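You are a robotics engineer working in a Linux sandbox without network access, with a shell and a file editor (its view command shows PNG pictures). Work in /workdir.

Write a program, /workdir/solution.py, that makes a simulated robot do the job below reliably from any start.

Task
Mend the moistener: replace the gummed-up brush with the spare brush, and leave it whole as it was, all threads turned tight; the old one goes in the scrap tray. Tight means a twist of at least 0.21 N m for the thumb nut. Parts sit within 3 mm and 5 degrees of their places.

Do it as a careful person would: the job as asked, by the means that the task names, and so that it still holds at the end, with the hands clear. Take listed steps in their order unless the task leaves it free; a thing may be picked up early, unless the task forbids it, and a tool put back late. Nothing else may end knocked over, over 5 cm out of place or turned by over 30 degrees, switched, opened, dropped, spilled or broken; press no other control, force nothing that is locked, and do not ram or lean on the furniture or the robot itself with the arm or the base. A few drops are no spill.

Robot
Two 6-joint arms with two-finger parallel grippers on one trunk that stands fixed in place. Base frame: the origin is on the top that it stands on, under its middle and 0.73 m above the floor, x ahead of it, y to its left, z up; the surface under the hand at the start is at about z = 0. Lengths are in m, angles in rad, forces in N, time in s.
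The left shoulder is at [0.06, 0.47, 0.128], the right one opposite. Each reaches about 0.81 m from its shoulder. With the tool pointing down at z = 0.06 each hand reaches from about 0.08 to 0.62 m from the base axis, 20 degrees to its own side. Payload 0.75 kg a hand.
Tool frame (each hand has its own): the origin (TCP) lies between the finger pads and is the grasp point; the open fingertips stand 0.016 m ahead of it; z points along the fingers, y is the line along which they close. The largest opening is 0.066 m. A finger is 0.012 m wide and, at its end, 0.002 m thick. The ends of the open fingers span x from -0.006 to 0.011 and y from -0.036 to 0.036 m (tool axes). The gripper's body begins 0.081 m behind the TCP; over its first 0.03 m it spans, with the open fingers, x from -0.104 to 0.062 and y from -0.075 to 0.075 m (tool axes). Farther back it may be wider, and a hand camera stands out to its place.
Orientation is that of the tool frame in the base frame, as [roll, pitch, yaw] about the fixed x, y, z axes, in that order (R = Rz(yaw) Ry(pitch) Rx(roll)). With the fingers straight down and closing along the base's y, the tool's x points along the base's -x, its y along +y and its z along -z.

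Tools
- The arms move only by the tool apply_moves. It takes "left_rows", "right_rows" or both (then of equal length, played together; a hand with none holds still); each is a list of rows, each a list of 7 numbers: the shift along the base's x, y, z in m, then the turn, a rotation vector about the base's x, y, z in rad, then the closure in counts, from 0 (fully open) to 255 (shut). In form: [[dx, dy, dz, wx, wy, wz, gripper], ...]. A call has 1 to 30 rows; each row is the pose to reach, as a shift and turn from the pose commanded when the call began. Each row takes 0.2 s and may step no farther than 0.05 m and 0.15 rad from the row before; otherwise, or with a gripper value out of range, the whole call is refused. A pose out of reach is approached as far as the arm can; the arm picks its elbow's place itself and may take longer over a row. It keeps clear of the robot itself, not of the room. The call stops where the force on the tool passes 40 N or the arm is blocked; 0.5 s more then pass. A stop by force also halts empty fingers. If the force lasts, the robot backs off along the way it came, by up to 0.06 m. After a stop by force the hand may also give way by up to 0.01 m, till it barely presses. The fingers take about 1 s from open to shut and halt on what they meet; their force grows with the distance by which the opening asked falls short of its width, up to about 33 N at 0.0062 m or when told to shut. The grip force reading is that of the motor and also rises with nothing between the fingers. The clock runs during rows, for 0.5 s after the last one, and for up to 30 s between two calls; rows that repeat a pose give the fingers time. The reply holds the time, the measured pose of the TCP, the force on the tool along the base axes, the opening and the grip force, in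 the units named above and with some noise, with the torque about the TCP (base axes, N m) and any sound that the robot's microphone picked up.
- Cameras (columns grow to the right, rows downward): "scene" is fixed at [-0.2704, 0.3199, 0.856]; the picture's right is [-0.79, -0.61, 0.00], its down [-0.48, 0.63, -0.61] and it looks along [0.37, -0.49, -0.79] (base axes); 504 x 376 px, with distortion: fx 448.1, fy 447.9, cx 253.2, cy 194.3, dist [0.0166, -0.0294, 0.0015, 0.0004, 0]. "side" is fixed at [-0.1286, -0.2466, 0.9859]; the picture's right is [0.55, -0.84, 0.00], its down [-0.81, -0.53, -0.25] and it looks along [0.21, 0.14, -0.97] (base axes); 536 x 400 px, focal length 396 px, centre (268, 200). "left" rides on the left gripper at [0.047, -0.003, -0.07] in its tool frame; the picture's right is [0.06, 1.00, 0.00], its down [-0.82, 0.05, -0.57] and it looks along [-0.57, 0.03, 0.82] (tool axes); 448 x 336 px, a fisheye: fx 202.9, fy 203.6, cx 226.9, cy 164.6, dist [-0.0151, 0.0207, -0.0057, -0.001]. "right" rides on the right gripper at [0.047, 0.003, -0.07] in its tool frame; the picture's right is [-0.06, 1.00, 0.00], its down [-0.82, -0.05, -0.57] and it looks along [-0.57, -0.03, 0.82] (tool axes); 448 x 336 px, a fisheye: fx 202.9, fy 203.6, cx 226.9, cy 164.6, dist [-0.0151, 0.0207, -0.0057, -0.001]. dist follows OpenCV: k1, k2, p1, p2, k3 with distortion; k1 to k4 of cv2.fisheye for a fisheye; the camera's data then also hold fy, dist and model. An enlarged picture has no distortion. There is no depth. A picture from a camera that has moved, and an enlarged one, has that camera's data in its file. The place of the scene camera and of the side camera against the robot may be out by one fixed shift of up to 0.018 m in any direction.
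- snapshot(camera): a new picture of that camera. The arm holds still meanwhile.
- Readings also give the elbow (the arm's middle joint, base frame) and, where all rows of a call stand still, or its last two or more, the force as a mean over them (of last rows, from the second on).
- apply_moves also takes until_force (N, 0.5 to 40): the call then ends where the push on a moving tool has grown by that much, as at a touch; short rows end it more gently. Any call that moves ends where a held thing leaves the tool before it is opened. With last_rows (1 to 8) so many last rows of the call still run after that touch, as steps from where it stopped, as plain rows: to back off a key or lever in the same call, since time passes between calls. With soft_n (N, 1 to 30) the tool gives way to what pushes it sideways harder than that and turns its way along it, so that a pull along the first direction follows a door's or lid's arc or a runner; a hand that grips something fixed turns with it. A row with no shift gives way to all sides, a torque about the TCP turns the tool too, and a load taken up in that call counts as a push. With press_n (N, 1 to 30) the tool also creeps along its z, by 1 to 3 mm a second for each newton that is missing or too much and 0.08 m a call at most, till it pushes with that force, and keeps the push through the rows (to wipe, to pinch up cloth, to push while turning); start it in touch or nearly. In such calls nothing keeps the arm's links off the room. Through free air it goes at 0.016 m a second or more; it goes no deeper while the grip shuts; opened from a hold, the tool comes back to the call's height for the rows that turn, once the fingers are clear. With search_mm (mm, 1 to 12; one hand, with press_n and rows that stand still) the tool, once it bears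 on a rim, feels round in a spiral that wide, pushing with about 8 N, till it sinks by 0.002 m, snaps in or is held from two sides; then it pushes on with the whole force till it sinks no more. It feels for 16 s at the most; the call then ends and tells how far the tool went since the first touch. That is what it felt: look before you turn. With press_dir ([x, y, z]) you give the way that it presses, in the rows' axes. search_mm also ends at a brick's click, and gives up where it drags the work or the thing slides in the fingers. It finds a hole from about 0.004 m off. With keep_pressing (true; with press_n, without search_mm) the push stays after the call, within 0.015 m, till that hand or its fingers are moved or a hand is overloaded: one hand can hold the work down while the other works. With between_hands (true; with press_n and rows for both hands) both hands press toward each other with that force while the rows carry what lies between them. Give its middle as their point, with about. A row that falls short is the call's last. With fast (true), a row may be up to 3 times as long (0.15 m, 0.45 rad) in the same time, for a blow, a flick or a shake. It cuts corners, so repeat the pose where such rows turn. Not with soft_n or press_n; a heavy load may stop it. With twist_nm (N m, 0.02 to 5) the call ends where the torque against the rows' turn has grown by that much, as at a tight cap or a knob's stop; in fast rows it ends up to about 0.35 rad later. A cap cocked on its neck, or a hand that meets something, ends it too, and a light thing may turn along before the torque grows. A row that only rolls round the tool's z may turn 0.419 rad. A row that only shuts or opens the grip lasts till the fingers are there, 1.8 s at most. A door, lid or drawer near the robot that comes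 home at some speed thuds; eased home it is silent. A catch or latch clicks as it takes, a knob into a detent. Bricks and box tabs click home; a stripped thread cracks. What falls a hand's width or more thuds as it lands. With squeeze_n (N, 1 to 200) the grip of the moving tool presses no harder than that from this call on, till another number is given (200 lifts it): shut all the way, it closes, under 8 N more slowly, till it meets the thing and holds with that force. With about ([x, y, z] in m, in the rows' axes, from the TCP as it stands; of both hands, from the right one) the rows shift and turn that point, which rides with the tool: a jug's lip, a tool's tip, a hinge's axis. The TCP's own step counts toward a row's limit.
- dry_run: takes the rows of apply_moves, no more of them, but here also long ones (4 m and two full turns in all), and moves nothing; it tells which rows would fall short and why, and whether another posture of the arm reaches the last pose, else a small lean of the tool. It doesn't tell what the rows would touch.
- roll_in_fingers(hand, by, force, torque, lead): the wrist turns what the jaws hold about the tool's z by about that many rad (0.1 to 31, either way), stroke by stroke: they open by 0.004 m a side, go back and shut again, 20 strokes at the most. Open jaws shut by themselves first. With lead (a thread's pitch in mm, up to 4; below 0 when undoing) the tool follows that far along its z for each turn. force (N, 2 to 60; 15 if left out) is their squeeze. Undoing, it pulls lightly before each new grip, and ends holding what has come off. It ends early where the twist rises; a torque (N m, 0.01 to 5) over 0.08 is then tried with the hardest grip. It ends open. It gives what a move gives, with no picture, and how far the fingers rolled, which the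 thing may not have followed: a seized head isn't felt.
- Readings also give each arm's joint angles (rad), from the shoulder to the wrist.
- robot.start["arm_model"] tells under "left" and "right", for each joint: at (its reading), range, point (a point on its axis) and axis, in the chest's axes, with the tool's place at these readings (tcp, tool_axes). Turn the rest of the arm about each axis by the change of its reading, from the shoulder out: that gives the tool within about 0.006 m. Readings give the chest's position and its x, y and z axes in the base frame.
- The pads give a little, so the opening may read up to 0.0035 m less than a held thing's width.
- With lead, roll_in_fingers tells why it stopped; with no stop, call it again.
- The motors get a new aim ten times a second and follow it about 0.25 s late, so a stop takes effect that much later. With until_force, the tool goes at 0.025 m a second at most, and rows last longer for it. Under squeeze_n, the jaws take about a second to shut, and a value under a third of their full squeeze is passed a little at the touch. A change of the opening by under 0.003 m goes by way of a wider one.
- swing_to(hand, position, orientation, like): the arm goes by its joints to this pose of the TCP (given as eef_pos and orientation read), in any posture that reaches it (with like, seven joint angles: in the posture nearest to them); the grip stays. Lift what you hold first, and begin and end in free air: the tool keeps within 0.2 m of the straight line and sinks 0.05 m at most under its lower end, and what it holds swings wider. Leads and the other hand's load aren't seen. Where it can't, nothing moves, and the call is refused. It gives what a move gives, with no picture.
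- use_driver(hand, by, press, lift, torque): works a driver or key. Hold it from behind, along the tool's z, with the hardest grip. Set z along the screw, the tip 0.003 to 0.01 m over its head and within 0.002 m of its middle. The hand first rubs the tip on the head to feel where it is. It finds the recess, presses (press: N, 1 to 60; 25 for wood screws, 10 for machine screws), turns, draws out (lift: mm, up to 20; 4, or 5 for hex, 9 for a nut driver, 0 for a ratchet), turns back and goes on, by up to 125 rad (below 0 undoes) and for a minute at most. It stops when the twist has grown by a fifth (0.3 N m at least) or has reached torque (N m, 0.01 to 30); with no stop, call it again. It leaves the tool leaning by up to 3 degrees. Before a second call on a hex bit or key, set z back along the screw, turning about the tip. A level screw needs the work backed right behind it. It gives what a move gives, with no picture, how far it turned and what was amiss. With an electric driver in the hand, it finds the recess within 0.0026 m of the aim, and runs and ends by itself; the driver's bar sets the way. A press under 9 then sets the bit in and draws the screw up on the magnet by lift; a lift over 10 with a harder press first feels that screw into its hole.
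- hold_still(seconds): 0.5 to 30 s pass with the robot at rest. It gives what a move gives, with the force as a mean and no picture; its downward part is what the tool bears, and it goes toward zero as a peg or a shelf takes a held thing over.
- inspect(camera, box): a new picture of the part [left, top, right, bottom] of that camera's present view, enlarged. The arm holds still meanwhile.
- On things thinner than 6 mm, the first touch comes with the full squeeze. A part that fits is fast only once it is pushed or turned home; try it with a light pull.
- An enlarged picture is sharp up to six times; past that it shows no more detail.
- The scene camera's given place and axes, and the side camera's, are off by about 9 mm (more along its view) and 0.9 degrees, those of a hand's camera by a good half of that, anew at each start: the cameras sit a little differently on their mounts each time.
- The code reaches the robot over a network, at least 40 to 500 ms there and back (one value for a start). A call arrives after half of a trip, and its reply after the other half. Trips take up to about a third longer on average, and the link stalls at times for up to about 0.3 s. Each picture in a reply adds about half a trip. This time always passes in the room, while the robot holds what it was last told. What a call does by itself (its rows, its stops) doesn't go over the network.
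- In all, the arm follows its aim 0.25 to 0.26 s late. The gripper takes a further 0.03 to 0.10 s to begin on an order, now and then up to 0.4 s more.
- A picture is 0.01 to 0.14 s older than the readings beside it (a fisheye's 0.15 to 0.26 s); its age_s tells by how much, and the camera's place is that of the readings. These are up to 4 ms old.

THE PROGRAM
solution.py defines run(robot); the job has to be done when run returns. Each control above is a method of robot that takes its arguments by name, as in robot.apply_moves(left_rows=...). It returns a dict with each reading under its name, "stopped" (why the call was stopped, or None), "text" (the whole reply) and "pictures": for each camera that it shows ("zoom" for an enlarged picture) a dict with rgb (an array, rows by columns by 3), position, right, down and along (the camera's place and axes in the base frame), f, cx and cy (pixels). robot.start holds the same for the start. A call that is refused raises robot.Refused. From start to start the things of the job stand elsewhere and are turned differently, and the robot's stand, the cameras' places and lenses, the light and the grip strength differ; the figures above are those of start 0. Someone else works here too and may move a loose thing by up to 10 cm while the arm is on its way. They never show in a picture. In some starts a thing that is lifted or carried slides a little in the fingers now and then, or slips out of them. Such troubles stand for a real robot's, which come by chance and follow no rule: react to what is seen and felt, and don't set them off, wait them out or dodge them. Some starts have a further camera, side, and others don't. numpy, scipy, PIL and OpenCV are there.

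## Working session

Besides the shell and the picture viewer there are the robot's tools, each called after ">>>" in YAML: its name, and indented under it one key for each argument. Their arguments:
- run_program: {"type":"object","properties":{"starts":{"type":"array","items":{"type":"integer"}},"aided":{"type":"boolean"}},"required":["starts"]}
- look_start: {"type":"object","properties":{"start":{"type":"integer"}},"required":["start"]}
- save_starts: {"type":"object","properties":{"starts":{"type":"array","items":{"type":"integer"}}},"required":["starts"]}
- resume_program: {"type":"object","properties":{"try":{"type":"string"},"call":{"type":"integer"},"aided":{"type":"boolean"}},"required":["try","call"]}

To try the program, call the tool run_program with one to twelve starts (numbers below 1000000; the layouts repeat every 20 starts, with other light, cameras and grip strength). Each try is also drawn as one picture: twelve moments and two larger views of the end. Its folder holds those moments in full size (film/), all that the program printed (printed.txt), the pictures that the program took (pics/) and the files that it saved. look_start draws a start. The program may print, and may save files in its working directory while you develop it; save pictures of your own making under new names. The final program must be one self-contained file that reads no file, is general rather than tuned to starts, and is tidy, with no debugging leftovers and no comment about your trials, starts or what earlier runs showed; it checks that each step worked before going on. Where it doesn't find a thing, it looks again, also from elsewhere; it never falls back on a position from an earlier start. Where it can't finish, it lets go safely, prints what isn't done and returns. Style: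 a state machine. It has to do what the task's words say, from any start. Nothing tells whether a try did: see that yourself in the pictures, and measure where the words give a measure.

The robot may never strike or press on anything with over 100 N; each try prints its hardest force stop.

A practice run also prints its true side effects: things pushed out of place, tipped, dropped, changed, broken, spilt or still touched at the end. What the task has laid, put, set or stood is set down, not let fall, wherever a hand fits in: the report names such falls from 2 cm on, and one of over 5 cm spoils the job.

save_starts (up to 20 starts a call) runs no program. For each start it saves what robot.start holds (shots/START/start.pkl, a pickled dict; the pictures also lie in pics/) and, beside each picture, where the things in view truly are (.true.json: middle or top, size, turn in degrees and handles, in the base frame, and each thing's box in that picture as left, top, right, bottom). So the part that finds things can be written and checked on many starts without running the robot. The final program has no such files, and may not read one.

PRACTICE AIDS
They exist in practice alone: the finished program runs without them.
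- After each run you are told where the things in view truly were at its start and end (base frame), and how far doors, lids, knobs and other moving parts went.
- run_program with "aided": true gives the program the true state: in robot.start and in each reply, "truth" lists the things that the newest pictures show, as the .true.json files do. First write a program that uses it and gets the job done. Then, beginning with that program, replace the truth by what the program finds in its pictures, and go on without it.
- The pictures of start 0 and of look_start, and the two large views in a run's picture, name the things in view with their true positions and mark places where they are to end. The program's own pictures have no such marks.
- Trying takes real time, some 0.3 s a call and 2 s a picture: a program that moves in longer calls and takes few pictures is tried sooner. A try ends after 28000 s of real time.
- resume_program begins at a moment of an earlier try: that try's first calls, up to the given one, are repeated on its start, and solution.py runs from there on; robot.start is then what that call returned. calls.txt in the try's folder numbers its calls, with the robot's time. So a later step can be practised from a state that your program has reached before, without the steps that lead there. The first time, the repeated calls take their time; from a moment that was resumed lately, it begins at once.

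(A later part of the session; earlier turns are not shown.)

```bash
cd /workdir && cat src/job.py
```

```text
# ---------------------------------------------------------------- looking and moving

class Worker:
    """Both arms and the cameras, with the skills of looking, reaching, taking and laying down."""
    LOOKOUTS = [(0.22, 0.08), (0.22, 0.25), (0.24, 0.42)]      # for the left hand; mirrored for the right one

    def __init__(self, robot):
        self.robot, self.bench = robot, Bench()
        self.arms = [Arm(robot, 'left'), Arm(robot, 'right')]
        self.resting = []
        self.uses = Counter()                                  # of each thing, arm and hold

    def held(self):
        return next((thing for thing in self.bench.parts if thing.host in self.arms), None)

    def shape(self, things, origin):
        return [solid for thing in things for solid in placed(thing.solids, inv(origin) @ thing.pose)]

    def measure(self, arm, things, guess, doubt, span=0.0, slides=(0.0,), detail=0.0):
        """The motion that takes some things from where they are thought to be to where the arm's camera sees them, or
        None. doubt is given in the frame guess, which rides with them; detail is a radius round it to enlarge."""
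        solids, prior, whole = self.shape(things, guess), inv(arm.camera) @ guess, arm.snapshot()
        scene = [arm.fingers()] + self.bench.scene(arm.camera, things)
        starts = [(backed(prior, -slide), (5, 3)) for slide in slides]
        if span:
            starts += [(start, (8, 6, 4, 3)) for start in [prior] + seek(whole, solids, prior, span, (-0.06, 0, 0.06))]
        merit = lambda fit: fit[1] - 0.03 * np.linalg.norm(difference(inv(prior) @ fit[0], np.eye(4)) / doubt)
        rough = [refine([whole], solids, start, scene, doubt, reaches) for start, reaches in starts]
        parts = [corners(solids)] + ([detail * np.vstack([np.eye(3), -np.eye(3)])] if detail else [])
        views = [whole] + [arm.zoom(whole, apply(max(rough, key=merit)[0], points)) for points in parts]
        pose, agreement = max((refine(views, solids, fit[0], scene, doubt, (4, 3, 2), start[0]) for fit, start in zip(rough, starts)), key=merit)
        trace('saw', things[0].name, agreement, (inv(prior) @ pose)[:3, 3] * 1000, rotvec(inv(prior) @ pose) * 1000)  # DEV
        record(self, arm, things, views, solids, prior, pose, scene, doubt, span, agreement)  # DEV
        return arm.camera @ pose @ inv(guess) if agreement > GOOD_FIT else None

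    def sight_moistener(self, arm, point, doubt=0.01, span=0.0, detail=0.0):
        """Set the arm's idea of where its hand is by the moistener, which is fixed to the bench; returns whether seen."""
        tub = self.bench.tub
        change = self.measure(arm, self.bench.group(tub), frame(point, tub.pose[:3, :3]), [doubt] * 3 + [3 * doubt] * 3, span, detail=detail)
        if change is not None:
            arm.correct(inv(change) @ arm.camera)
        return change is not None

    def sight(self, arm, thing, span=0.0):
        """Look at a thing that no hand holds, together with what it sits in. If it is not there, it is lost."""
        root, middle = thing.root, apply(thing.pose, thing.middle)
        if root is self.bench.tub:
            if not self.sight_moistener(arm, middle, span=span):
                raise Setback('the moistener does not look as it should')
            return
        leeway = 0.02 if tilt(root.pose) < 0.1 else 0.05
        change = self.measure(arm, self.bench.group(root), frame(middle), [0.01] * 3 + [leeway, leeway, 0.1], span)
        if change is None:
            root.lose()
            raise Setback(f'the {root.name} is not where it was')
        root.put(change @ root.pose)

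    def sight_held(self, thing):
        """See how a thing sits in the fingers now."""
        arm = thing.host
        change = self.measure(arm, [thing], backed(arm.pose @ frame(PAD), 0.006), [0.002, 0.001, 0.003, 0.012, 0.03, 0.015],
                              slides=(0.0, 0.004, 0.008))
        if change is not None:
            thing.put(change @ thing.pose, arm)

    def strain(self, arm, hand):
        """How ill a pose suits an arm: near the end of a joint's range, the pole or a bulky thing, or far over on the other side."""
        joints = arm.posture(hand)
        if joints is None:
            return np.inf
        room = np.minimum(joints - arm.chain.range[:, 0], arm.chain.range[:, 1] - joints)
        pole = np.linalg.norm(apply(hand, PALM)[:, :2], axis=1).min()
        return (np.maximum([0.1, 0.1, 0.65, 1.4, 0.15, 0.5] - room, 0) @ [5, 5, 4, 2, 3, 2] + 3 * max(0.6 - joints[4], 0)
                + 0.02 * abs(joints[5]) + 30 * max(0.075 - pole, 0) + 2 * max(-arm.side * hand[1, 3] - 0.1, 0)
                + 3 * self.bench.intrusion([hand], PALM))

    def bulk(self, arm):
        """Points of a hand and its load, in the tool's axes."""
        return np.vstack([hand_cloud(arm.width)] + [apply(thing.place, thing.cloud) for thing in self.bench.parts if thing.host is arm])

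    def heights(self, arm, hands):
        """How high the hand must be at each of some poses for it and its load to pass over everything."""
        load = [thing for thing in self.bench.parts if thing.host is arm]
        relief = ndimage.maximum_filter(self.bench.relief(load), 5)
        points, hands = apply_all(np.array(hands), self.bulk(arm)), np.array(hands)
        return hands[:, 2, 3] + (self.bench.at(relief, points) - points[..., 2]).max(0) + (0.018 if load else 0.035)

    def fly(self, arm, goal):
        """Go to a pose, round bulky things and no higher than it takes to pass over everything on the way."""
        routes = [(arm.route(goal, bow), bow) for bow in (0.0, 0.2, -0.2, 0.4, -0.4)]
        route = min((option for option in routes if not option[1] or self.strain(arm, option[0][len(option[0]) // 2]) < 1.0),
                    key=lambda option: self.bench.intrusion(option[0], self.bulk(arm)) + 0.06 * abs(option[1]))[0]
        heights = ndimage.maximum_filter1d(self.heights(arm, route), 5)
        route = [raised(hand, max(height - hand[2, 3], 0)) for hand, height in zip(route, heights)]
        stopped = route[0][2, 3] > arm.pose[2, 3] + 0.008 and arm.line(route[0], 0.015)['stopped']
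        stopped = stopped or arm.trace(route[1:])['stopped']
        if stopped or (arm.miss(goal)[1] > 0.008 and arm.line(goal, 0.015)['stopped']):
            raise Setback(f'the {arm.name} hand met something on its way')
        if np.linalg.norm(arm.miss(goal)[:2]) > 0.03:
            raise Setback(f'the {arm.name} hand fell short of its goal')

    def rest(self, arm):
        if arm not in self.resting:
            self.fly(arm, hand_pose([0.24, arm.side * 0.36, 0.22], -arm.side * 0.6))
            self.resting.append(arm)

    def cross(self, arm, goal):
        """Send one hand to a pose, with the other one out of its way."""
        self.resting = [other for other in self.resting if other is not arm]
        for other in self.arms:
            if other is not arm:
                self.rest(other)
        self.fly(arm, goal)

    def usable_arms(self):
        return [self.held().host] if self.held() else self.arms

    def hover(self, point, height, heading=0.0, arms=None):
        """Bring a hand about a height over a point, facing along or against heading if that suits; returns its arm."""
        options = []
        for arm in arms or self.usable_arms():
            toward = np.array([0.22, arm.side * 0.15]) - point[:2]
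            choices = [(turn, shift) for turn in np.arange(8) * np.pi / 4 for shift in (0.0, 0.05, 0.1)]
            hands = [hand_pose([*(point[:2] + shift * unit(toward)), point[2] + height], heading + turn) for turn, shift in choices]
            for (turn, shift), hand, least in zip(choices, hands, self.heights(arm, hands)):
                rise = max(least - hand[2, 3], 0)
                options.append((0.4 * abs(np.sin(turn)) + 8 * shift + 5 * rise + self.strain(arm, raised(hand, rise)), arm, raised(hand, rise)))
        _, arm, hand = min(options, key=lambda option: option[0])
        self.cross(arm, hand)
        if not self.held():
            arm.grip(OPENING)
        return arm

    def lookouts(self, arm):
        """Sights of the arm's half of the bench."""
        for x, y in self.LOOKOUTS:
            self.cross(arm, hand_pose([x, arm.side * y, 0.2], -arm.side * np.pi / 2))
            yield arm.snapshot(), [arm.fingers()]

    def fixed_sights(self):
        for camera in ('scene', 'side'):
            if camera in self.robot.start['pictures']:
                yield View(self.robot.snapshot(camera=camera)['pictures'][camera]), []

    def sights_for(self, thing):
        """Sights in which to seek a thing: from over where it last was, by the fixed cameras, then from all round."""
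        for heading in (0.0, np.pi / 2) if thing.last_seen is not None else ():
            arm = self.hover(np.r_[thing.last_seen[:2], 0.0], 0.19, heading)
            yield arm.snapshot(), [arm.fingers()]
        for arm in () if self.held() else self.arms:
            self.rest(arm)
        yield from self.fixed_sights()
        for arm in self.usable_arms():
            yield from self.lookouts(arm)

    def candidates(self, thing, solids, sight, allowed, looseness=0.03):
        """Poses at which a sight seems to show a thing, each with its merit and its looseness, the best first."""
        view, fingers = sight
        scene = fingers + self.bench.scene(view.pose)
        ways = [(thing.rests[:1], (0.0,), looseness)]
        if thing in self.bench.parts:
            ways = [(thing.rests, (0.0, 0.04), looseness), (ASKEW, (0.0, 0.02, 0.04), 0.16)]
        found = [(pose, merit - 0.6 * loose, loose) for tips, levels, loose in ways
                 for pose, merit in hunt(view, solids, thing.mark, thing.turns(tips), levels, loose, scene, allowed)]
        return sorted(found, key=lambda item: -item[1])

    def opening(self, thing, pose, hold):
        """The opening that leaves the fingers most room on their way to a hold on a thing at a pose; None if there is none."""
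        lowest, options = thing.lowest(pose), []
        for spare in (0.007, 0.01, 0.014, 0.018):
            width = min(hold.width + spare, OPENING)
            points = np.vstack([apply(backed(pose @ hold.pose, back), hand_cloud(width)) for back in (0.0, 0.02, 0.05)])
            room = self.bench.clearance(points, thing, lowest if lowest < 0.012 else 0.0)
            options.append((min(room, spare / 2) + 0.1 * spare, room, width))
        _, room, width = max(options)
        return width if room > 0.0005 else None

    def upright_first(self, hold, places):
        """Those of some places, each a pose and a cost, at which a hold keeps the hand steep, at a cost for its lean."""
        leans = [np.pi - tilt(pose @ hold.pose) for pose, _ in places]
        return sorted(((pose, cost + 0.5 * (lean + lean ** 2)) for (pose, cost), lean in zip(places, leans) if lean < 1.0),
                      key=lambda place: place[1])

    def easiest(self, arm, thing, hold, places, bound=np.inf):
        """Of some places, the one at which an arm has a hold most easily, and the cost; None if it passes bound."""
        best = None
        for pose, cost in self.upright_first(hold, places):
            if cost < bound and self.opening(thing, pose, hold):
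                hand = pose @ hold.pose
                cost += self.strain(arm, hand)
                cost += self.strain(arm, raised(hand, 0.08)) if cost < bound else 0.0
                if cost < bound:
                    best, bound = pose, cost
        return best, bound

    def choose(self, thing, places):
        """The arm, the hold and the place with which a thing is moved most easily."""
        if thing.host in self.arms:
            arm = thing.host
            hold = Hold(inv(thing.place), arm.width, 0.0)
            place = self.easiest(arm, thing, hold, places)[0]
            if place is None:
                self.let_down(thing)
                raise Setback(f'the {thing.name} cannot be laid down as it is held')
            return arm, hold, place
        starts, best, bound = [(thing.pose @ twin, 0.0) for twin in thing.twins], None, np.inf
        for index, hold in enumerate(thing.holds):
            ends = self.upright_first(hold, places)
            for arm in self.arms if ends else ():
                cost = hold.cost + 0.4 * max(self.uses[thing.name, arm.name, index] - 1, 0)
                start, start_cost = self.easiest(arm, thing, hold, starts, bound - cost - ends[0][1])
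                if start is not None:
                    place, place_cost = self.easiest(arm, thing, hold, places, bound - cost - start_cost)
                    if place is not None:
                        best, bound = (arm, index, start, place), cost + start_cost + place_cost
        if best is None:
            raise Setback(f'no hand can move the {thing.name} from where it lies')
        arm, index, start, place = best
        trace('chose', thing.name, arm.name, index, bound, place[:3, 3], heading_of(place), tilt(place))  # DEV
        thing.put(start, thing.host)
        self.uses[thing.name, arm.name, index] += 1
        return arm, thing.holds[index], place

    def take(self, arm, thing, hold):
        """Grasp a thing, unless it is held already, and lift it clear."""
        if thing.host is arm:
            return
        hand = lambda back: backed(thing.pose @ hold.pose, back)
        self.cross(arm, hand(0.075))
        arm.grip(self.opening(thing, thing.pose, hold))
        self.sight(arm, thing, 0.025)
        arm.line(hand(0.04), 0.012)
        self.sight(arm, thing)
        arm.settle(hand(0.036), (0.001, 0.004, 0.015), tries=4)
        if arm.feel(hand(0.0), hand(0.0)[:3, 2]) > 0.003 or abs(arm.grip(0.0, squeeze_n=200) - hold.width) > 0.004:
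            arm.grip(self.opening(thing, thing.pose, hold) or hold.width + 0.007)
            arm.line(hand(0.05), 0.012)
            if thing.root is not self.bench.tub:
                thing.root.lose()
            raise Setback(f'the fingers missed the {thing.name}')
        pad = frame(PAD)
        miss = inv(arm.pose @ pad) @ hand(0.0) @ pad
        thing.host, thing.place = arm, pad @ frame(miss[:3, 3] * [1, 0, 1], rot(rotvec(miss) * [0, 1, 0])) @ inv(hold.pose @ pad)
        arm.least_width = 0.7 * hold.width
        trace('took', thing.name, arm.width, miss[:3, 3] * 1000, rotvec(miss) * 1000)  # DEV
        if not self.lift(thing):
            self.let_go(thing)
            thing.lose()
            raise Setback(f'the {thing.name} does not come free')

    def lift(self, thing):
        """Draw a held thing straight up until it is clear of everything; returns whether it came."""
        arm = thing.host
        start = arm.pose
        if arm.feel(raised(start, 0.012), (0, 0, 1), 0.006) > 0.006:
            return False
        height = max(self.heights(arm, [start])[0] - start[2, 3], 0.025)
        for level in sorted({0.025, height}):
            arm.line(raised(start, level), 0.008)
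< truncated lines 261-318 >
...spare.host is bench.tub, 'the spare brush is not in the moistener'),
                 (bench.plate.host is bench.tub, 'the keeper plate is not on'), (self.tight, 'the thumb nut is not tight')]
        return [words for done, words in steps if not done]

    def next_step(self):
        bench, held = self.bench, self.held()
        tub, nut, plate, old, spare = bench.tub, bench.nut, bench.plate, bench.old, bench.spare
        if not self.sights:
            return 'survey', None
        if tub.pose is not None and old.seat is None:
            return 'sweep', None
        for thing in [tub, bench.tray] + bench.parts:
            if thing.pose is None:
                return 'search', thing.root
        if held:
            return 'scrap' if held is old else 'park', held
        for thing in (nut, spare, plate):
            if bench.in_the_way(thing):
                return 'park', thing
        if old.host is not bench.tray or spare.host is not tub:
            if nut.host is tub:
                return 'undo_nut', nut
            if plate.host is tub:
                return 'park', plate
            return ('seat', spare) if old.host is bench.tray else ('scrap', old)
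        for thing in (plate, nut):
            if thing.host is not tub:
                return 'seat', thing
        return ('finish', None) if self.tight else ('tighten', nut)

    def plan(self):
        """Choose the next step from how things stand, unless it has been tried too often."""
        step = state, self.subject = self.next_step()
        self.visits[step] += 1
        return state if self.visits[step] <= self.TRIES else 'finish'

    def survey(self):
        for arm in self.arms:
            self.rest(arm)
            arm.grip(OPENING)
            if arm.calibrate() < 0.72 and not any(arm.calibrate() >= 0.72 for _ in self.lookouts(arm)) and arm.mount_merit < GOOD_FIT:
                raise Setback(f'the {arm.name} camera does not show the fingertips')
            self.rest(arm)
        self.sights = list(self.fixed_sights())
        self.bench.chart(self.sights)
        return 'plan'

    def search(self):
        bench, thing, tried = self.bench, self.subject, []
        solids = thing.solids + [solid for other in bench.group(thing)[1:] for solid in placed(other.solids, other.place)]
        reachable = lambda place: -0.05 < place[0] < 0.55 and abs(place[1]) < 0.62
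        for sight in self.sights_for(thing):
            for rough, merit, _ in self.candidates(thing, solids, sight, reachable)[:4]:
                middle = apply(rough, thing.middle)
                trace('candidate', thing.name, merit, middle, heading_of(rough), tilt(rough))  # DEV
                if merit > 0.2 and all(np.linalg.norm(middle - other) > 0.05 for other in tried):
                    tried.append(middle)
                    if self.confirm(thing, solids, rough):
                        return 'plan'
        if thing is bench.stand and thing.last_seen is not None:
            bench.spare.put(None)
        raise Setback(f'the {thing.name} is not to be seen')

    def confirm(self, thing, solids, rough):
        """Look closely where a thing seems to be, and take it as found if it is there."""
        bench, middle = self.bench, apply(rough, thing.middle)
        arm = self.hover(middle, 0.11, heading_of(rough))
        whole, fingers = arm.snapshot(), [arm.fingers()]
        near = lambda place: np.linalg.norm(place[:2] - middle[:2]) < 0.12
        looseness = 0.08 if thing is bench.tub else 0.03
        found = self.candidates(thing, solids, (whole, fingers), near, looseness)[:4]
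        if not found:
            return False
        views = [whole, arm.zoom(whole, apply(inv(arm.camera) @ found[0][0], 1.2 * corners(solids) - 0.2 * thing.middle))]
        if thing in bench.parts:
            found += self.candidates(thing, solids, (views[1], fingers), near)[:4]
        scene, fits = fingers + bench.scene(arm.camera), []
        for pose, merit, loose in found:
            pose, agreement = refine(views, solids, inv(arm.camera) @ pose, scene, [0.01] * 3 + [loose, loose, 0.1], (4, 3, 2),
                                     pivot=thing.middle)
            fits.append((agreement + 0.5 * (merit - 0.6 * loose), agreement, arm.camera @ pose))
        _, agreement, pose = max(fits, key=lambda fit: fit[0])
        trace('confirm', thing.name, agreement, apply(pose, thing.middle), heading_of(pose), tilt(pose), [(round(f[0], 2), round(tilt(f[2]), 2)) for f in fits])  # DEV
        record(self, arm, [thing], views, solids, inv(arm.camera) @ rough, inv(arm.camera) @ pose, scene, None, -1, agreement)  # DEV
        if agreement < GOOD_FIT:
            return False
        thing.put(pose)
        if thing is bench.tub:
            self.anchor(arm, heading_of(rough), views[1])
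        elif thing in bench.parts:
            bench.sort_in(thing)
        elif thing.last_seen is None:
            self.sights.append((whole, fingers))
        if thing.last_seen is None:
            bench.chart(self.sights)
        return True

    def anchor(self, arm, heading, view):
        """Level the moistener's pose, by which the arms are set from now on, and tell its darkest brush."""
        bench, seen = self.bench, self.bench.tub.pose
        tops = apply_all(np.array([inv(arm.camera) @ brush.pose for brush in bench.brushes]),
                         np.linspace([0, -0.025, 0.069], [0, 0.025, 0.069], 15))
        self.gummed = bench.brushes[np.median(view.sample(view.log, view.project(tops)).mean(-1), 0).argmin()]
        self.gummed.solids = GUMMED_BRUSH
        level = frame(rotation=yawed(heading))
        bench.tub.put(frame([*(arm.pose[:3, 3] + apply(level, -apply(inv(seen), arm.pose[:3, 3])))[:2], 0.0]) @ level)
        arm.correct(bench.tub.pose @ inv(seen) @ arm.camera)

    def sweep(self):
        """Set both arms by the moistener, and map the bench from their cameras."""
        bench, sights = self.bench, []
        middle = apply(bench.tub.pose, bench.tub.middle)
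        for arm in sorted(self.arms, key=lambda arm: arm in self.resting):
            self.hover(middle, 0.11, heading_of(bench.tub.pose), [arm])
            if not self.sight_moistener(arm, middle, 0.03, 0.035):
                raise Setback('the moistener does not look as it should')
            sights += [(arm.snapshot(), [arm.fingers()]), *self.lookouts(arm)]
        bench.old.put(self.gummed.pose, bench.tub)
        bench.old.seat = bench.spare.seat = self.gummed.place
        self.gummed.put(None)
        self.sights = sights
        bench.chart(sights)
        return 'plan'

    def park(self):
        """Lay a part on the bare bench: upright and facing as on its seat if the hand can, else on its side."""
        thing, places = self.subject, []
        for rest, rest_cost in zip(thing.rests[:2], (0.0, 4.0)):
            for yaw in circle(8):
                turn = self.bench.tub.pose[:3, :3] @ yaw @ rest
                places += [(pose, cost + rest_cost + 0.15 * abs(heading_of(yaw))) for pose, cost in self.bench.spots(thing, turn)]
        arm, hold, place = self.choose(thing, places)
        self.take(arm, thing, hold)
        self.set_down(thing, place)
        if tilt(place) > 0.1 and thing.pose is not None:
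            thing.lose()
        return 'plan'

    def scrap(self):
        old, tray = self.bench.old, self.bench.tray
        places = [(tray.pose @ old.resting(yaw @ rest, (0, 0, FLOOR_Z)), 0.2 * abs(yaw[1, 0]) + 0.3 * tilt(rest))
                  for rest in old.rests + [rest.T for rest in old.rests[1:]] for yaw in circle(4)]
        arm, hold, place = self.choose(old, places)
        place = inv(tray.pose) @ place
        self.take(arm, old, hold)
        self.cross(arm, raised(tray.pose @ place, 0.055) @ inv(old.place))
        self.sight(arm, tray, 0.025)
        self.set_down(old, tray.pose @ place)
        if old.pose is not None:
            self.bench.sort_in(old)
        return 'plan'

    def seat(self):
        """Fetch a part and fit it into the moistener, having first looked at its seat with the empty hand."""
        thing, tub = self.subject, self.bench.tub
        arm, hold, place = self.choose(thing, [(tub.pose @ thing.seat @ twin, 0.0) for twin in thing.twins])
        self.cross(arm, raised(place, 0.055) @ hold.pose)
        arm.grip(OPENING)
        if not self.sight_moistener(arm, place[:3, 3], span=0.025):
            raise Setback('the moistener does not look as it should')
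        self.take(arm, thing, hold)
        self.cross(arm, raised(place, thing.levels[0]) @ inv(thing.place))
        if not any(self.insert(thing, frame([*nudge, 0]) @ place) for nudge in self.NUDGES):
            raise Setback(f'the {thing.name} does not go in')
        self.let_go(thing)
        thing.put(place)
        self.review(arm, thing)
        return 'plan'

    def insert(self, thing, place):
        """Lower a held part on its seat, looking again on the way. If it catches, draw it back and return False."""
        arm = thing.host
        hand = lambda level: raised(place, level) @ inv(thing.place)
        for level in thing.levels:
            if arm.feel(hand(level)) > 0.004:
                break
            self.sight_moistener(arm, place[:3, 3], 0.003, detail=0.015 if thing is self.bench.nut else 0.0)
            self.sight_held(thing)
            arm.settle(hand(level - 0.002), (0.0007, 0.003, 0.012), thing.place[:3, 3], 4)
        else:
            arm.feel(hand(-0.008))
        self.sight_held(thing)
        trace('inserted', difference(thing.pose, place) * 1000)  # DEV
        if thing.pose[2, 3] < place[2, 3] + 0.0065:
            return True
        arm.line(raised(arm.pose, 0.012), 0.004)
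        arm.line(hand(thing.levels[0] + 0.004), 0.008)
        return False

    def review(self, arm, thing):
        """See whether a part that has been let go sits on its seat."""
        middle = apply(thing.pose, thing.middle)
        self.sight_moistener(arm, middle, 0.003)
        change = self.measure(arm, [thing], frame(middle), [0.003] * 3 + [0.03] * 3)
        if change is None:
            return thing.lose()
        thing.put(change @ thing.pose)
        self.bench.sort_in(thing)

    def stroke_start(self, arm, height, sense):
        """The pose over the stud from which the wrist can roll a whole stroke; sense is 1 to undo and -1 to tighten."""
        hand = frame(apply(self.bench.tub.pose, [0, STUD_Y, height]), pointing_down(0.0))
        joints = arm.posture(hand)
        if joints is None:
            raise Setback(f'the stud is out of reach of the {arm.name} hand')
        return hand @ frame(rotation=yawed(sense * self.STROKE / 2 - joints[5]))

    def come_to_nut(self, sense):
        """Bring the hand that suits best over the thumb nut, ready for a stroke; returns its arm."""
        top = apply(self.bench.nut.pose, [0, 0, 0.02])
        arm = min(self.arms, key=lambda arm: self.strain(arm, hand_pose(top, 0.0)) - arm.side * top[1])
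        self.cross(arm, self.stroke_start(arm, 0.13, sense))
        arm.grip(0.045)
        self.sight(arm, self.bench.nut, 0.025)
        arm.line(self.stroke_start(arm, 0.105, sense), 0.012)
        self.sight_moistener(arm, top, 0.005, detail=0.02)
        return arm

    def stroke(self, arm, sense, squeeze, **options):
        """Take the nut anew, turn it by a stroke and note how far it has gone; returns whether the stroke was stopped."""
        nut = self.bench.nut
        if arm.width < 0.035:
            arm.grip(0.04)
            arm.roll(arm.joints[5] - sense * self.STROKE / 2)
        arm.settle(self.stroke_start(arm, nut.place[2, 3] + 0.032, sense), (0.001, 0.0015, 0.015), tries=4)
        width, before = arm.grip(0.0, squeeze_n=squeeze), arm.joints[5]
        if abs(width - NUT_HOLDS[0].width) > 0.0035:
            self.leave_nut(arm)
            nut.lose()
            raise Setback('the fingers missed the thumb nut')
        stopped = arm.roll(sense * self.STROKE, push=True, **options)['stopped']
        nut.place[2, 3] = np.clip(nut.place[2, 3] + LEAD * (before - arm.joints[5]) / (2 * np.pi), NUT_Z, NUT_Z + THREAD)
        trace('stroke', before - arm.joints[5], width, nut.place[2, 3] * 1000, stopped or '')  # DEV
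        return bool(stopped)

    def leave_nut(self, arm):
        arm.grip(0.045)
        arm.line(raised(arm.pose, 0.035), 0.012)

    def undo_nut(self):
        nut, tub = self.bench.nut, self.bench.tub
        self.tight = False
        arm = self.come_to_nut(1)
        for _ in range(14):
            if self.stroke(arm, 1, 200):
                break
            if nut.place[2, 3] >= NUT_Z + THREAD:
                place = nut.place
                nut.host, nut.place = arm, frame([0, 0, arm.pose[2, 3] - place[2, 3]], pointing_down(0.0))
                arm.least_width = 0.7 * arm.width
                if self.lift(nut):
                    return 'plan'
                nut.host, nut.place, arm.least_width = tub, place, 0.0
        self.leave_nut(arm)
        raise Setback('the thumb nut does not come off')

    def tighten(self):
        """Run the nut down with a light grip until it bears, then twist it home with the hardest one."""
        nut = self.bench.nut
        arm = self.come_to_nut(-1)
        bears = any(self.stroke(arm, -1, 10, rise=-0.002, twist_nm=0.12) for _ in range(11))
        twisted = False
        if bears and nut.place[2, 3] < NUT_Z + 0.003:
            arm.grip(0.04)
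            arm.roll(arm.joints[5] + 0.5)
            arm.settle(frame(apply(nut.pose, [0, 0, 0.031]), arm.pose[:3, :3]), (0.001, 0.0015, 0.015), tries=3)
            arm.grip(0.0, squeeze_n=200)
            reply = arm.roll(-0.8, stride=0.03, push=True, twist_nm=0.32)
            twisted = 'torque' in (reply['stopped'] or '')
            trace('twist', reply['stopped'], reply[arm.name + '_moment'], arm.width)  # DEV
        self.leave_nut(arm)
        change = self.measure(arm, [nut], frame(apply(nut.pose, nut.middle)), [0.001, 0.001, 0.004] + [0.01] * 3, slides=(0.0, 0.006))
        if change is not None:
            nut.place[2, 3] = np.clip((change @ nut.pose)[2, 3], NUT_Z, NUT_Z + THREAD)
        self.tight = twisted and nut.place[2, 3] < NUT_Z + 0.004
        if not self.tight and (not bears or self.visits['tighten', nut] % 3 == 0):
            return 'undo_nut'
        return 'plan'

    def finish(self):
        """Leave nothing in the hands, take them out of the way and tell what is not done."""
        steps = [lambda: self.let_down(self.held())] if self.held() else []
        for step in steps + [lambda arm=arm: self.rest(arm) for arm in self.arms]:
            try:
                step()
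            except (Setback, Dropped, self.robot.Refused) as reason:
                print(f'Setback in finish: {reason}.')
        print('Not done: ' + '; '.join(self.left_to_do()) + '.' if self.left_to_do() else 'The moistener is mended.')


def run(robot):
    return dev_run(robot)  # DEV
    Job(robot).run()
```

```bash
cd /workdir && sed -n 255,325p src/job.py
```

```text
        start = arm.pose
        if arm.feel(raised(start, 0.012), (0, 0, 1), 0.006) > 0.006:
            return False
        height = max(self.heights(arm, [start])[0] - start[2, 3], 0.025)
        for level in sorted({0.025, height}):
            arm.line(raised(start, level), 0.008)
        self.sight_held(thing)
        return True

    def let_go(self, thing):
        arm, pose = thing.host, thing.pose
        width = self.opening(thing, pose, Hold(inv(thing.place), arm.width, 0.0)) or min(arm.width + 0.007, OPENING)
        thing.put(pose)
        arm.least_width = 0.0
        arm.grip(width)
        arm.line(backed(arm.pose, 0.045), 0.012)

    def let_down(self, thing):
        """Lower a held thing on whatever lies below it, and leave it there."""
        thing.host.feel(raised(thing.host.pose, -thing.lowest(thing.pose) - 0.02))
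        self.let_go(thing)
        thing.lose()

    def set_down(self, thing, place):
        arm = thing.host
        self.cross(arm, raised(place, 0.022) @ inv(thing.place))
        self.sight_held(thing)
        left = arm.feel(raised(place, -0.02) @ inv(thing.place)) - 0.02
        trace('set down', left * 1000)  # DEV
        self.let_go(thing)
        if left > 0.012:
            thing.lose()


# ---------------------------------------------------------------- the job

class Job(Worker):
    """The state machine. Each state is a method that returns the name of the next one."""
    STROKE = np.radians(300)
    NUDGES = 0.0012 * np.array([[0, 0], [0, 0], [1, 0], [-1, 0], [0, 1], [0, -1], [1.5, 1.5], [-1.5, -1.5], [1.5, -1.5], [-1.5, 1.5]])
    TRIES = 8

    def __init__(self, robot):
        super().__init__(robot)
        self.subject, self.gummed, self.sights, self.tight = None, None, [], False
        self.visits = Counter()

    def run(self, state='survey'):
        while state:
            checkpoint(self, state)  # DEV
            try:
                state = getattr(self, state)()
            except Dropped:
                print(f'The {self.held().name} slipped from the fingers.')
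                self.held().lose()
                state = 'plan'
            except (Setback, self.robot.Refused) as reason:
                print(f'Setback in {state}: {reason}.')
                state = 'plan'

    def left_to_do(self):
        bench = self.bench
        steps = [(bench.old.host is bench.tray, 'the gummed-up brush is not in the scrap tray'),
                 (bench.spare.host is bench.tub, 'the spare brush is not in the moistener'),
                 (bench.plate.host is bench.tub, 'the keeper plate is not on'), (self.tight, 'the thumb nut is not tight')]
        return [words for done, words in steps if not done]

    def next_step(self):
        bench, held = self.bench, self.held()
        tub, nut, plate, old, spare = bench.tub, bench.nut, bench.plate, bench.old, bench.spare
        if not self.sights:
```

```bash
cd /workdir && cat src/world.py src/models.py
```

```text
# ---------------------------------------------------------------- the things and the bench

def cloud(solids, spacing=0.008):
    """Points along the edges of solids."""
    lines = [np.linspace(a, b, 2 + int(np.linalg.norm(b - a) / spacing)) for solid in solids for a, b in solid.corners[solid.edges]]
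    return np.unique(np.vstack(lines).round(5), axis=0)


FINGERS = np.vstack([cloud(finger_pair(0.001, FINGER_SHAPE, 'black'), 0.005) * [share, 1, 1] for share in (1.0, 0.6, 0.2)])
PALM = cloud([prism(oblong(0.083, 0.075), -0.111, -0.081, 'black', at=(-0.021, 0)),
              prism(oblong(0.014, 0.02), -0.1, -0.064, 'black', at=(0.048, 0))], 0.02)
ON_FACE, ON_EDGE = rot([0, np.pi / 2, 0]), rot([np.pi / 2, 0, 0])
ASKEW = [rot(angle * np.array(axis)) for angle in (0.45, -0.45, 1.15, -1.15) for axis in ((1, 0, 0), (0, 1, 0))]
POLE_RADIUS = 0.045

Hold = namedtuple('Hold', 'pose width cost')                 # the hand's pose in the thing's axes


def hand_cloud(width):
    return np.vstack([FINGERS + np.sign(FINGERS) * [0, (width - 0.001) / 2, 0], PALM])


def hand_pose(point, heading, lean=0.0):
    """The hand with its fingertips at a point, facing heading and leaning so that the tips lead."""
    return frame(point, pointing_down(heading) @ rot([0, -lean, 0])) @ frame(-PAD)


def pinches(point, heading, leans, depth, width, cost=0.0):
    """Holds across a width, with the fingertips depth beyond a point."""
    return [Hold(backed(hand_pose(point, heading, lean), -depth), width, cost) for lean in np.radians(leans)]


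def circle(count, whole=2 * np.pi):
    return [yawed(whole * k / count) for k in range(count)]


NUT_HOLDS = (pinches((0, 0, 0.0187), 0, (0, 20, -20, -35, -45), 0.004, 0.0272)
             + pinches((0, 0, 0.0187), 0, (-130, -135), 0.0, 0.0272))
PLATE_HOLDS = [hold for heading in (0, np.pi) for hold in pinches((0, TAB_Y, 0.02), heading, (0, 17, -17, 30), 0.005, 0.0116)]
BRUSH_HOLDS = (pinches((0, 0, 0.045), np.pi / 2, (0, 7, 14, 21, -14, -45, 45, 90, -90), 0.006, 0.0122)
               + pinches((0, 0, 0.044), 0, (0, -45, -50), 0.002, 0.061, 0.6) + pinches((0, 0, 0.044), 0, (90, -90), 0.004, 0.061, 0.3))


class Thing:
    """A rigid thing. place is its pose in the axes of its host (an arm or another thing), or in the base frame if it
    has no host; it is None while the thing is lost. twins are the turns that leave it looking the same, rests the ways
    it can lie, and levels the heights over its seat at which a hand that brings it looks again."""

    def __init__(self, name, solids, mark=None, holds=(), twins=1, rests=(), seat=None, levels=()):
        self.name, self.solids, self.mark, self.holds, self.seat, self.levels = name, solids, mark, holds, seat, levels
        self.twins = [frame(rotation=turn) for turn in circle(twins)]
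        self.rests = [np.eye(3), *rests]
        self.cloud = cloud(solids)
        self.middle = (self.cloud.min(0) + self.cloud.max(0)) / 2
        self.host = self.place = self.last_seen = None

    @property
    def pose(self):
        if self.host is None:
            return self.place
        return None if self.host.pose is None else self.host.pose @ self.place

    def put(self, pose, host=None):
        self.host, self.place = host, pose if host is None else inv(host.pose) @ pose

    @property
    def root(self):
        """The thing that this one sits in, or else itself."""
        return self.host if isinstance(self.host, Thing) else self

    def lose(self):
        self.last_seen = apply(self.pose, self.middle)
        self.put(None)

    def lowest(self, pose):
        return apply(pose, self.cloud)[:, 2].min()

    def turns(self, tips):
        """All headings after each of some tips, less those that look alike."""
        twins, turns = np.array(self.twins)[:, :3, :3], np.zeros((0, 3, 3))
        for turn in (yaw @ tip for tip in tips for yaw in circle(24)):
            if not (np.abs(turns[:, None] - turn @ twins).max((2, 3)) < 0.01).any():
                turns = np.concatenate([turns, [turn]])
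        return turns

    def resting(self, turn, point):
        """The pose with a turn that has the thing's middle over a point and its lowest part at that point's height."""
        middle = turn @ self.middle
        return frame(np.asarray(point) - [middle[0], middle[1], self.lowest(frame(rotation=turn))], turn)


class Bench:
    """All that is known of the bench: the things of the job, where it is bare, and how high other things may stand."""
    ORIGIN, CELL, SHAPE, TALLEST = np.array([-0.15, -0.75]), 0.01, (90, 150), 0.27

    def __init__(self):
        brush_kind = dict(holds=BRUSH_HOLDS, twins=2, rests=[ON_FACE, ON_EDGE], levels=(0.08, 0.034))
        self.tub = Thing('moistener', TUB, 'yellow')
        self.plate = Thing('keeper plate', PLATE, 'yellow', PLATE_HOLDS, seat=frame([0, 0, PLATE_Z]), levels=(0.056, 0.028))
        self.nut = Thing('thumb nut', NUT, 'red', NUT_HOLDS, 24, [ON_FACE, ON_FACE @ ON_FACE],
                         frame([0, STUD_Y, NUT_Z + THREAD]), (0.06, 0.038))
        self.old = Thing('gummed-up brush', GUMMED_BRUSH, 'gum', **brush_kind)
        self.spare = Thing('spare brush', CLEAN_BRUSH, 'cream', **brush_kind)
        self.brushes = [Thing('brush', CLEAN_BRUSH) for _ in range(3)]
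        self.stand, self.tray = Thing('brush stand', STAND, 'cream', twins=2), Thing('scrap tray', TRAY, 'red', twins=2)
        self.parts = [self.nut, self.spare, self.old, self.plate]
        self.things = [self.tub, self.tray, self.stand] + self.parts + self.brushes
        places = [self.plate.seat, frame([0, STUD_Y, NUT_Z])] + [frame([k * PITCH_X, 0, POCKET_Z]) for k in (-1, 0, 1)]
        for thing, place in zip([self.plate, self.nut] + self.brushes, places):
            thing.host, thing.place = self.tub, place
        self.spare.host, self.spare.place = self.stand, frame([0, 0, STAND_Z])
        self.cells = np.moveaxis(np.indices(self.SHAPE), 0, -1) * self.CELL + self.ORIGIN
        self.bare, self.height, self.nearness = np.zeros(self.SHAPE, bool), np.zeros(self.SHAPE), np.zeros(self.SHAPE)

    def known(self, but=()):
        return [thing for thing in self.things if thing.pose is not None and thing not in but]

    def group(self, thing):
        """A thing and all that sits in it."""
        return [thing] + [other for other in self.things if other.host is thing]

    def scene(self, camera, but=()):
        return [(thing.solids, inv(camera) @ thing.pose) for thing in self.known(but)]

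    def at(self, table, points):
        index = np.clip(((points[..., :2] - self.ORIGIN) / self.CELL).round().astype(int), 0, np.array(self.SHAPE) - 1)
        return table[index[..., 0], index[..., 1]]

    def chart(self, sights):
        """Map the bench from views, each listed with the fingers that it shows; unknown things are taken to be steep."""
        bare, covered = np.zeros(self.SHAPE, bool), np.zeros(self.SHAPE, bool)
        for view, fingers in sights:
            evidence, tints = Evidence(view, fingers + self.scene(view.pose)), view.tints()
            slope = np.hypot(*np.gradient(cv2.GaussianBlur(tints[..., 0], (0, 0), 1.0)))
            plain = (np.abs(tints - [-0.12, -0.01, 0.0]) < [0.45, 0.07, 0.04]).all(-1) & (slope < 0.03)
            seen = apply(inv(view.pose), np.dstack([self.cells, np.zeros(self.SHAPE)]))
            pixels = view.project(seen)
            under = lambda mask: view.sample(ndimage.minimum_filter(mask, 3).astype(np.float32), pixels) > 0.5
            valid = (view.shows(pixels) & (seen[..., 2] > 0.01) & under(evidence.open & ~evidence.known)
                     & (view.pose[2, 3] > 0.55 * np.linalg.norm(seen, axis=-1)))
            bare |= ndimage.binary_opening(valid & under(plain), np.ones((3, 3)))
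            covered |= valid & ~under(plain)
        labels = ndimage.label(bare)[0]
        bare &= np.bincount(labels.ravel())[labels] > 150
        depth = lambda mask: self.CELL * ndimage.distance_transform_edt(mask)
        covered = ndimage.binary_closing(covered) & ~bare
        bulky = depth(depth(~ndimage.binary_opening(covered, np.ones((4, 4)))) < 0.07) > 0.07      # with its gaps filled
        self.bare = bare & ~bulky
        self.height = np.minimum(2 * depth(covered | bulky), self.TALLEST)
        self.nearness = depth(depth(~bulky) < 0.04)

    def intrusion(self, hands, points):
        """How far some points of a hand, at the worst of its poses, reach into the margin round bulky unknown things."""
        points = apply_all(np.array(hands), points)
        return (self.at(self.nearness, points) * (points[..., 2] < self.TALLEST + 0.02)).max()

    def relief(self, but=()):
        """The height of whatever stands on each cell of the bench."""
        relief = self.height.copy()
        for thing in self.known(but):
            for solid in thing.solids:
                points, mask = apply(thing.pose, solid.corners), np.zeros(self.SHAPE, np.uint8)
                outline = ((points[:, :2] - self.ORIGIN) / self.CELL)[:, ::-1].round().astype(np.int32)
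                relief = np.maximum(relief, cv2.fillConvexPoly(mask, cv2.convexHull(outline), 1) * points[:, 2].max())
        return relief

    def gap(self, points, things):
        """About the least distance from some points to some things."""
        least = 0.05
        for thing in things:
            local = apply(inv(thing.pose), points)
            local = local[((local > thing.cloud.min(0) - least) & (local < thing.cloud.max(0) + least)).all(1)]
            for solid in thing.solids if len(local) else ():
                least = min(least, (local @ solid.planes[:, :3].T - solid.planes[:, 3]).max(1).min())
        return least

    def clearance(self, points, but, floor=0.0):
        """About the least distance from some points to the bench, the pole and all but one of the things."""
        unknown = np.maximum(self.at(self.height, points) - 0.03, 0.0)
        return min((points[:, 2] - floor - unknown).min(), np.linalg.norm(points[:, :2], axis=1).min() - POLE_RADIUS,
                   self.gap(points, self.known([but])))

    def spots(self, thing, turn, count=5):
        """Poses with a turn at which a thing could lie on the bare bench, the nearest first, each with its cost."""
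        room = self.CELL * ndimage.distance_transform_edt(self.bare & (self.relief([thing]) == 0))
        centres = self.cells[(self.cells[..., 0] > 0.1) & (np.linalg.norm(self.cells, axis=-1) > 0.17) & (room > 0.03)]
        outline = apply(thing.resting(turn, (0, 0, 0)), thing.cloud)[::5, :2]
        least = self.at(room, centres[:, None] + outline).min(1, initial=1.0)
        costs = 2 * np.linalg.norm(centres - apply(thing.pose, thing.middle)[:2], axis=1) + 8 * np.maximum(0.04 - least, 0)
        costs[least < 0.015] = np.inf
        found = []
        while len(found) < count and np.isfinite(costs).any():
            best = costs.argmin()
            found.append((thing.resting(turn, (*centres[best], 0)), costs[best]))
            costs[np.linalg.norm(centres - centres[best], axis=1) < 0.06] = np.inf
        return found

    def in_the_way(self, thing):
        """Whether a loose part is not upright, or lies on or against the moistener or the tray."""
        return thing.host is None and (tilt(thing.pose) > 0.2 or self.gap(apply(thing.pose, thing.cloud), [self.tub, self.tray]) < 0.005
                                       or thing.lowest(thing.pose) > 0.025)

    def sort_in(self, thing):
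        """Note where a part that was seen by itself belongs: in the tray, on its seat, or nowhere."""
        if thing is self.old and self.tray.pose is not None:
            inside = apply(inv(self.tray.pose) @ thing.pose, thing.middle)
            if (np.abs(inside) < corners(TRAY).max(0) + [0, 0, 0.012]).all():
                return thing.put(thing.pose, self.tray)
        for twin in thing.twins if thing.seat is not None else ():
            miss = difference(thing.pose @ twin, self.tub.pose @ thing.seat)
            shift = miss[:3] + np.cross(miss[3:], thing.middle)
            play = (THREAD, 0.25) if thing is self.nut else (0.0, 0.08)
            if np.linalg.norm(shift[:2]) < 0.0045 and -0.006 - play[0] < shift[2] < 0.006 and np.linalg.norm(miss[3:]) < play[1]:
                thing.host, thing.place = self.tub, raised(thing.seat, np.clip(shift[2], -play[0], 0.0))
                return

# ---------------------------------------------------------------- the parts (m); y runs from the nut to the tab

STUD_Y, PIN_Y, TAB_Y, PITCH_X = -0.076, 0.080, 0.053, 0.032
PLATE_Z, NUT_Z, POCKET_Z, STAND_Z, FLOOR_Z = 0.038, 0.042, 0.008, 0.006, 0.004
THREAD, LEAD = 0.008, 0.00125                                # the nut's travel on its stud, in all and for each turn
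TIP, OPENING = 0.016, 0.066                                  # the fingertips ahead of the TCP; their widest opening
PAD = np.array([0.003, 0.0, TIP])                            # the middle between the fingertips, in the tool's axes


def basin(half_x, half_y, height, wall, material):
    solids = [prism(oblong(half_x, half_y), 0.0, FLOOR_Z, material)]
    for side in (1, -1):
        solids += [prism(oblong(wall / 2, half_y), 0.0, height, material, at=(side * (half_x - wall / 2), 0)),
                   prism(oblong(half_x, wall / 2), 0.0, height, material, at=(0, side * (half_y - wall / 2)))]
    return solids


def tub():
    solids = basin(0.056, 0.092, 0.033, 0.0037, 'blue') + [prism(oblong(0.0523, 0.046), FLOOR_Z, 0.03, 'white')]
    solids += [prism(oblong(0.01, 0.038), 0.029, 0.0301, 'ferrule', 0.5, (k * PITCH_X, 0)) for k in (-1, 0, 1)]
    for y, post, top in ((STUD_Y, 0.0106, 0.0592), (PIN_Y, 0.0075, 0.0485)):
        solids += [prism(disc(post), FLOOR_Z, PLATE_Z, 'steel', 0.3, (0, y)), prism(disc(0.004), PLATE_Z, top, 'ferrule', 0.7, (0, y))]
    return solids


def plate():
    slot_x, slot_y = 0.0078, 0.0322
    end = np.vstack([oblong(0.05, 0.092, 0.0075)[:8], [[-0.05, slot_y], [0.05, slot_y]]])
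    borders = [-0.05] + [k * PITCH_X + side * slot_x for k in (-1, 0, 1) for side in (-1, 1)] + [0.05]
    solids = [prism(side * end, 0.0, 0.004, 'steel') for side in (1, -1)]
    solids += [prism(oblong((b - a) / 2, slot_y), 0.0, 0.004, 'steel', at=((a + b) / 2, 0)) for a, b in zip(borders[::2], borders[1::2])]
    solids += [prism(disc(0.0052), 0.003, 0.0041, 'ferrule', 0.5, (0, y)) for y in (STUD_Y, PIN_Y)]
    return solids + [prism(oblong(0.0233, 0.0058), 0.004, 0.0345, 'yellow', at=(0, TAB_Y))]


def nut():
    return [prism(disc(0.0082), 0.0, 0.0127, 'brass', 0.5), prism(disc(0.01385, 20), 0.0127, 0.0247, 'red', 0.7),
            prism(disc(0.0043, 12), 0.024, 0.0248, 'bore', 0.5)]


def brush(bristles):
    return [prism(oblong(0.008, 0.036), 0.0, 0.0297, 'black'),
            prism(oblong(0.0064, 0.0307), 0.0297, 0.05, 'ferrule'),
            prism(oblong(0.005, 0.03), 0.05, 0.07, bristles, 0.3)]


TUB, PLATE, NUT = tub(), plate(), nut()
CLEAN_BRUSH, GUMMED_BRUSH = brush('cream'), brush('gum')
STAND = [prism(oblong(0.026, 0.05, 0.0037), 0.0, 0.02, 'black')]
TRAY = basin(0.06, 0.075, 0.04, 0.003, 'red')


def placed(solids, pose):
    """Copies of solids, moved to a pose."""
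    copies = []
    for solid in solids:
        lower, upper = np.split(apply(pose, solid.corners), 2)
        copies.append(Solid(lower, upper, list(MATERIALS)[solid.material], solid.trust))
    return copies


def finger_pair(width, sections, material):
    """Both fingers, lofted through sections of (z, least x, most x, inner y, outer y)."""
    solids = []
    for side in (1, -1):
        rings = [np.array([[x, side * (width / 2 + y), z] for x, y in ((x0, y0), (x1, y0), (x1, y1), (x0, y1))])
                 for z, x0, x1, y0, y1 in sections]
        solids += [Solid(a, b, material) for a, b in zip(rings, rings[1:])]
    return solids


FINGER_SHAPE = [(TIP, -0.0015, 0.0087, -0.0003, 0.0006), (-0.025, -0.0163, 0.0175, 0.0039, 0.0175), (-0.081, -0.042, 0.0247, 0.006, 0.042)]
FINGER_MASK = [(TIP + 0.001, -0.0023, 0.0097, -0.001, 0.0015), (-0.025, -0.0173, 0.0187, 0.003, 0.02),     # a little too large
               (-0.03, -0.0193, 0.0217, 0.003, 0.05), (-0.081, -0.0423, 0.0247, 0.006, 0.075)]
FINGERTIPS = finger_pair(OPENING, FINGER_SHAPE[:2], 'black') + finger_pair(OPENING, FINGER_MASK[1:], 'hidden')
```

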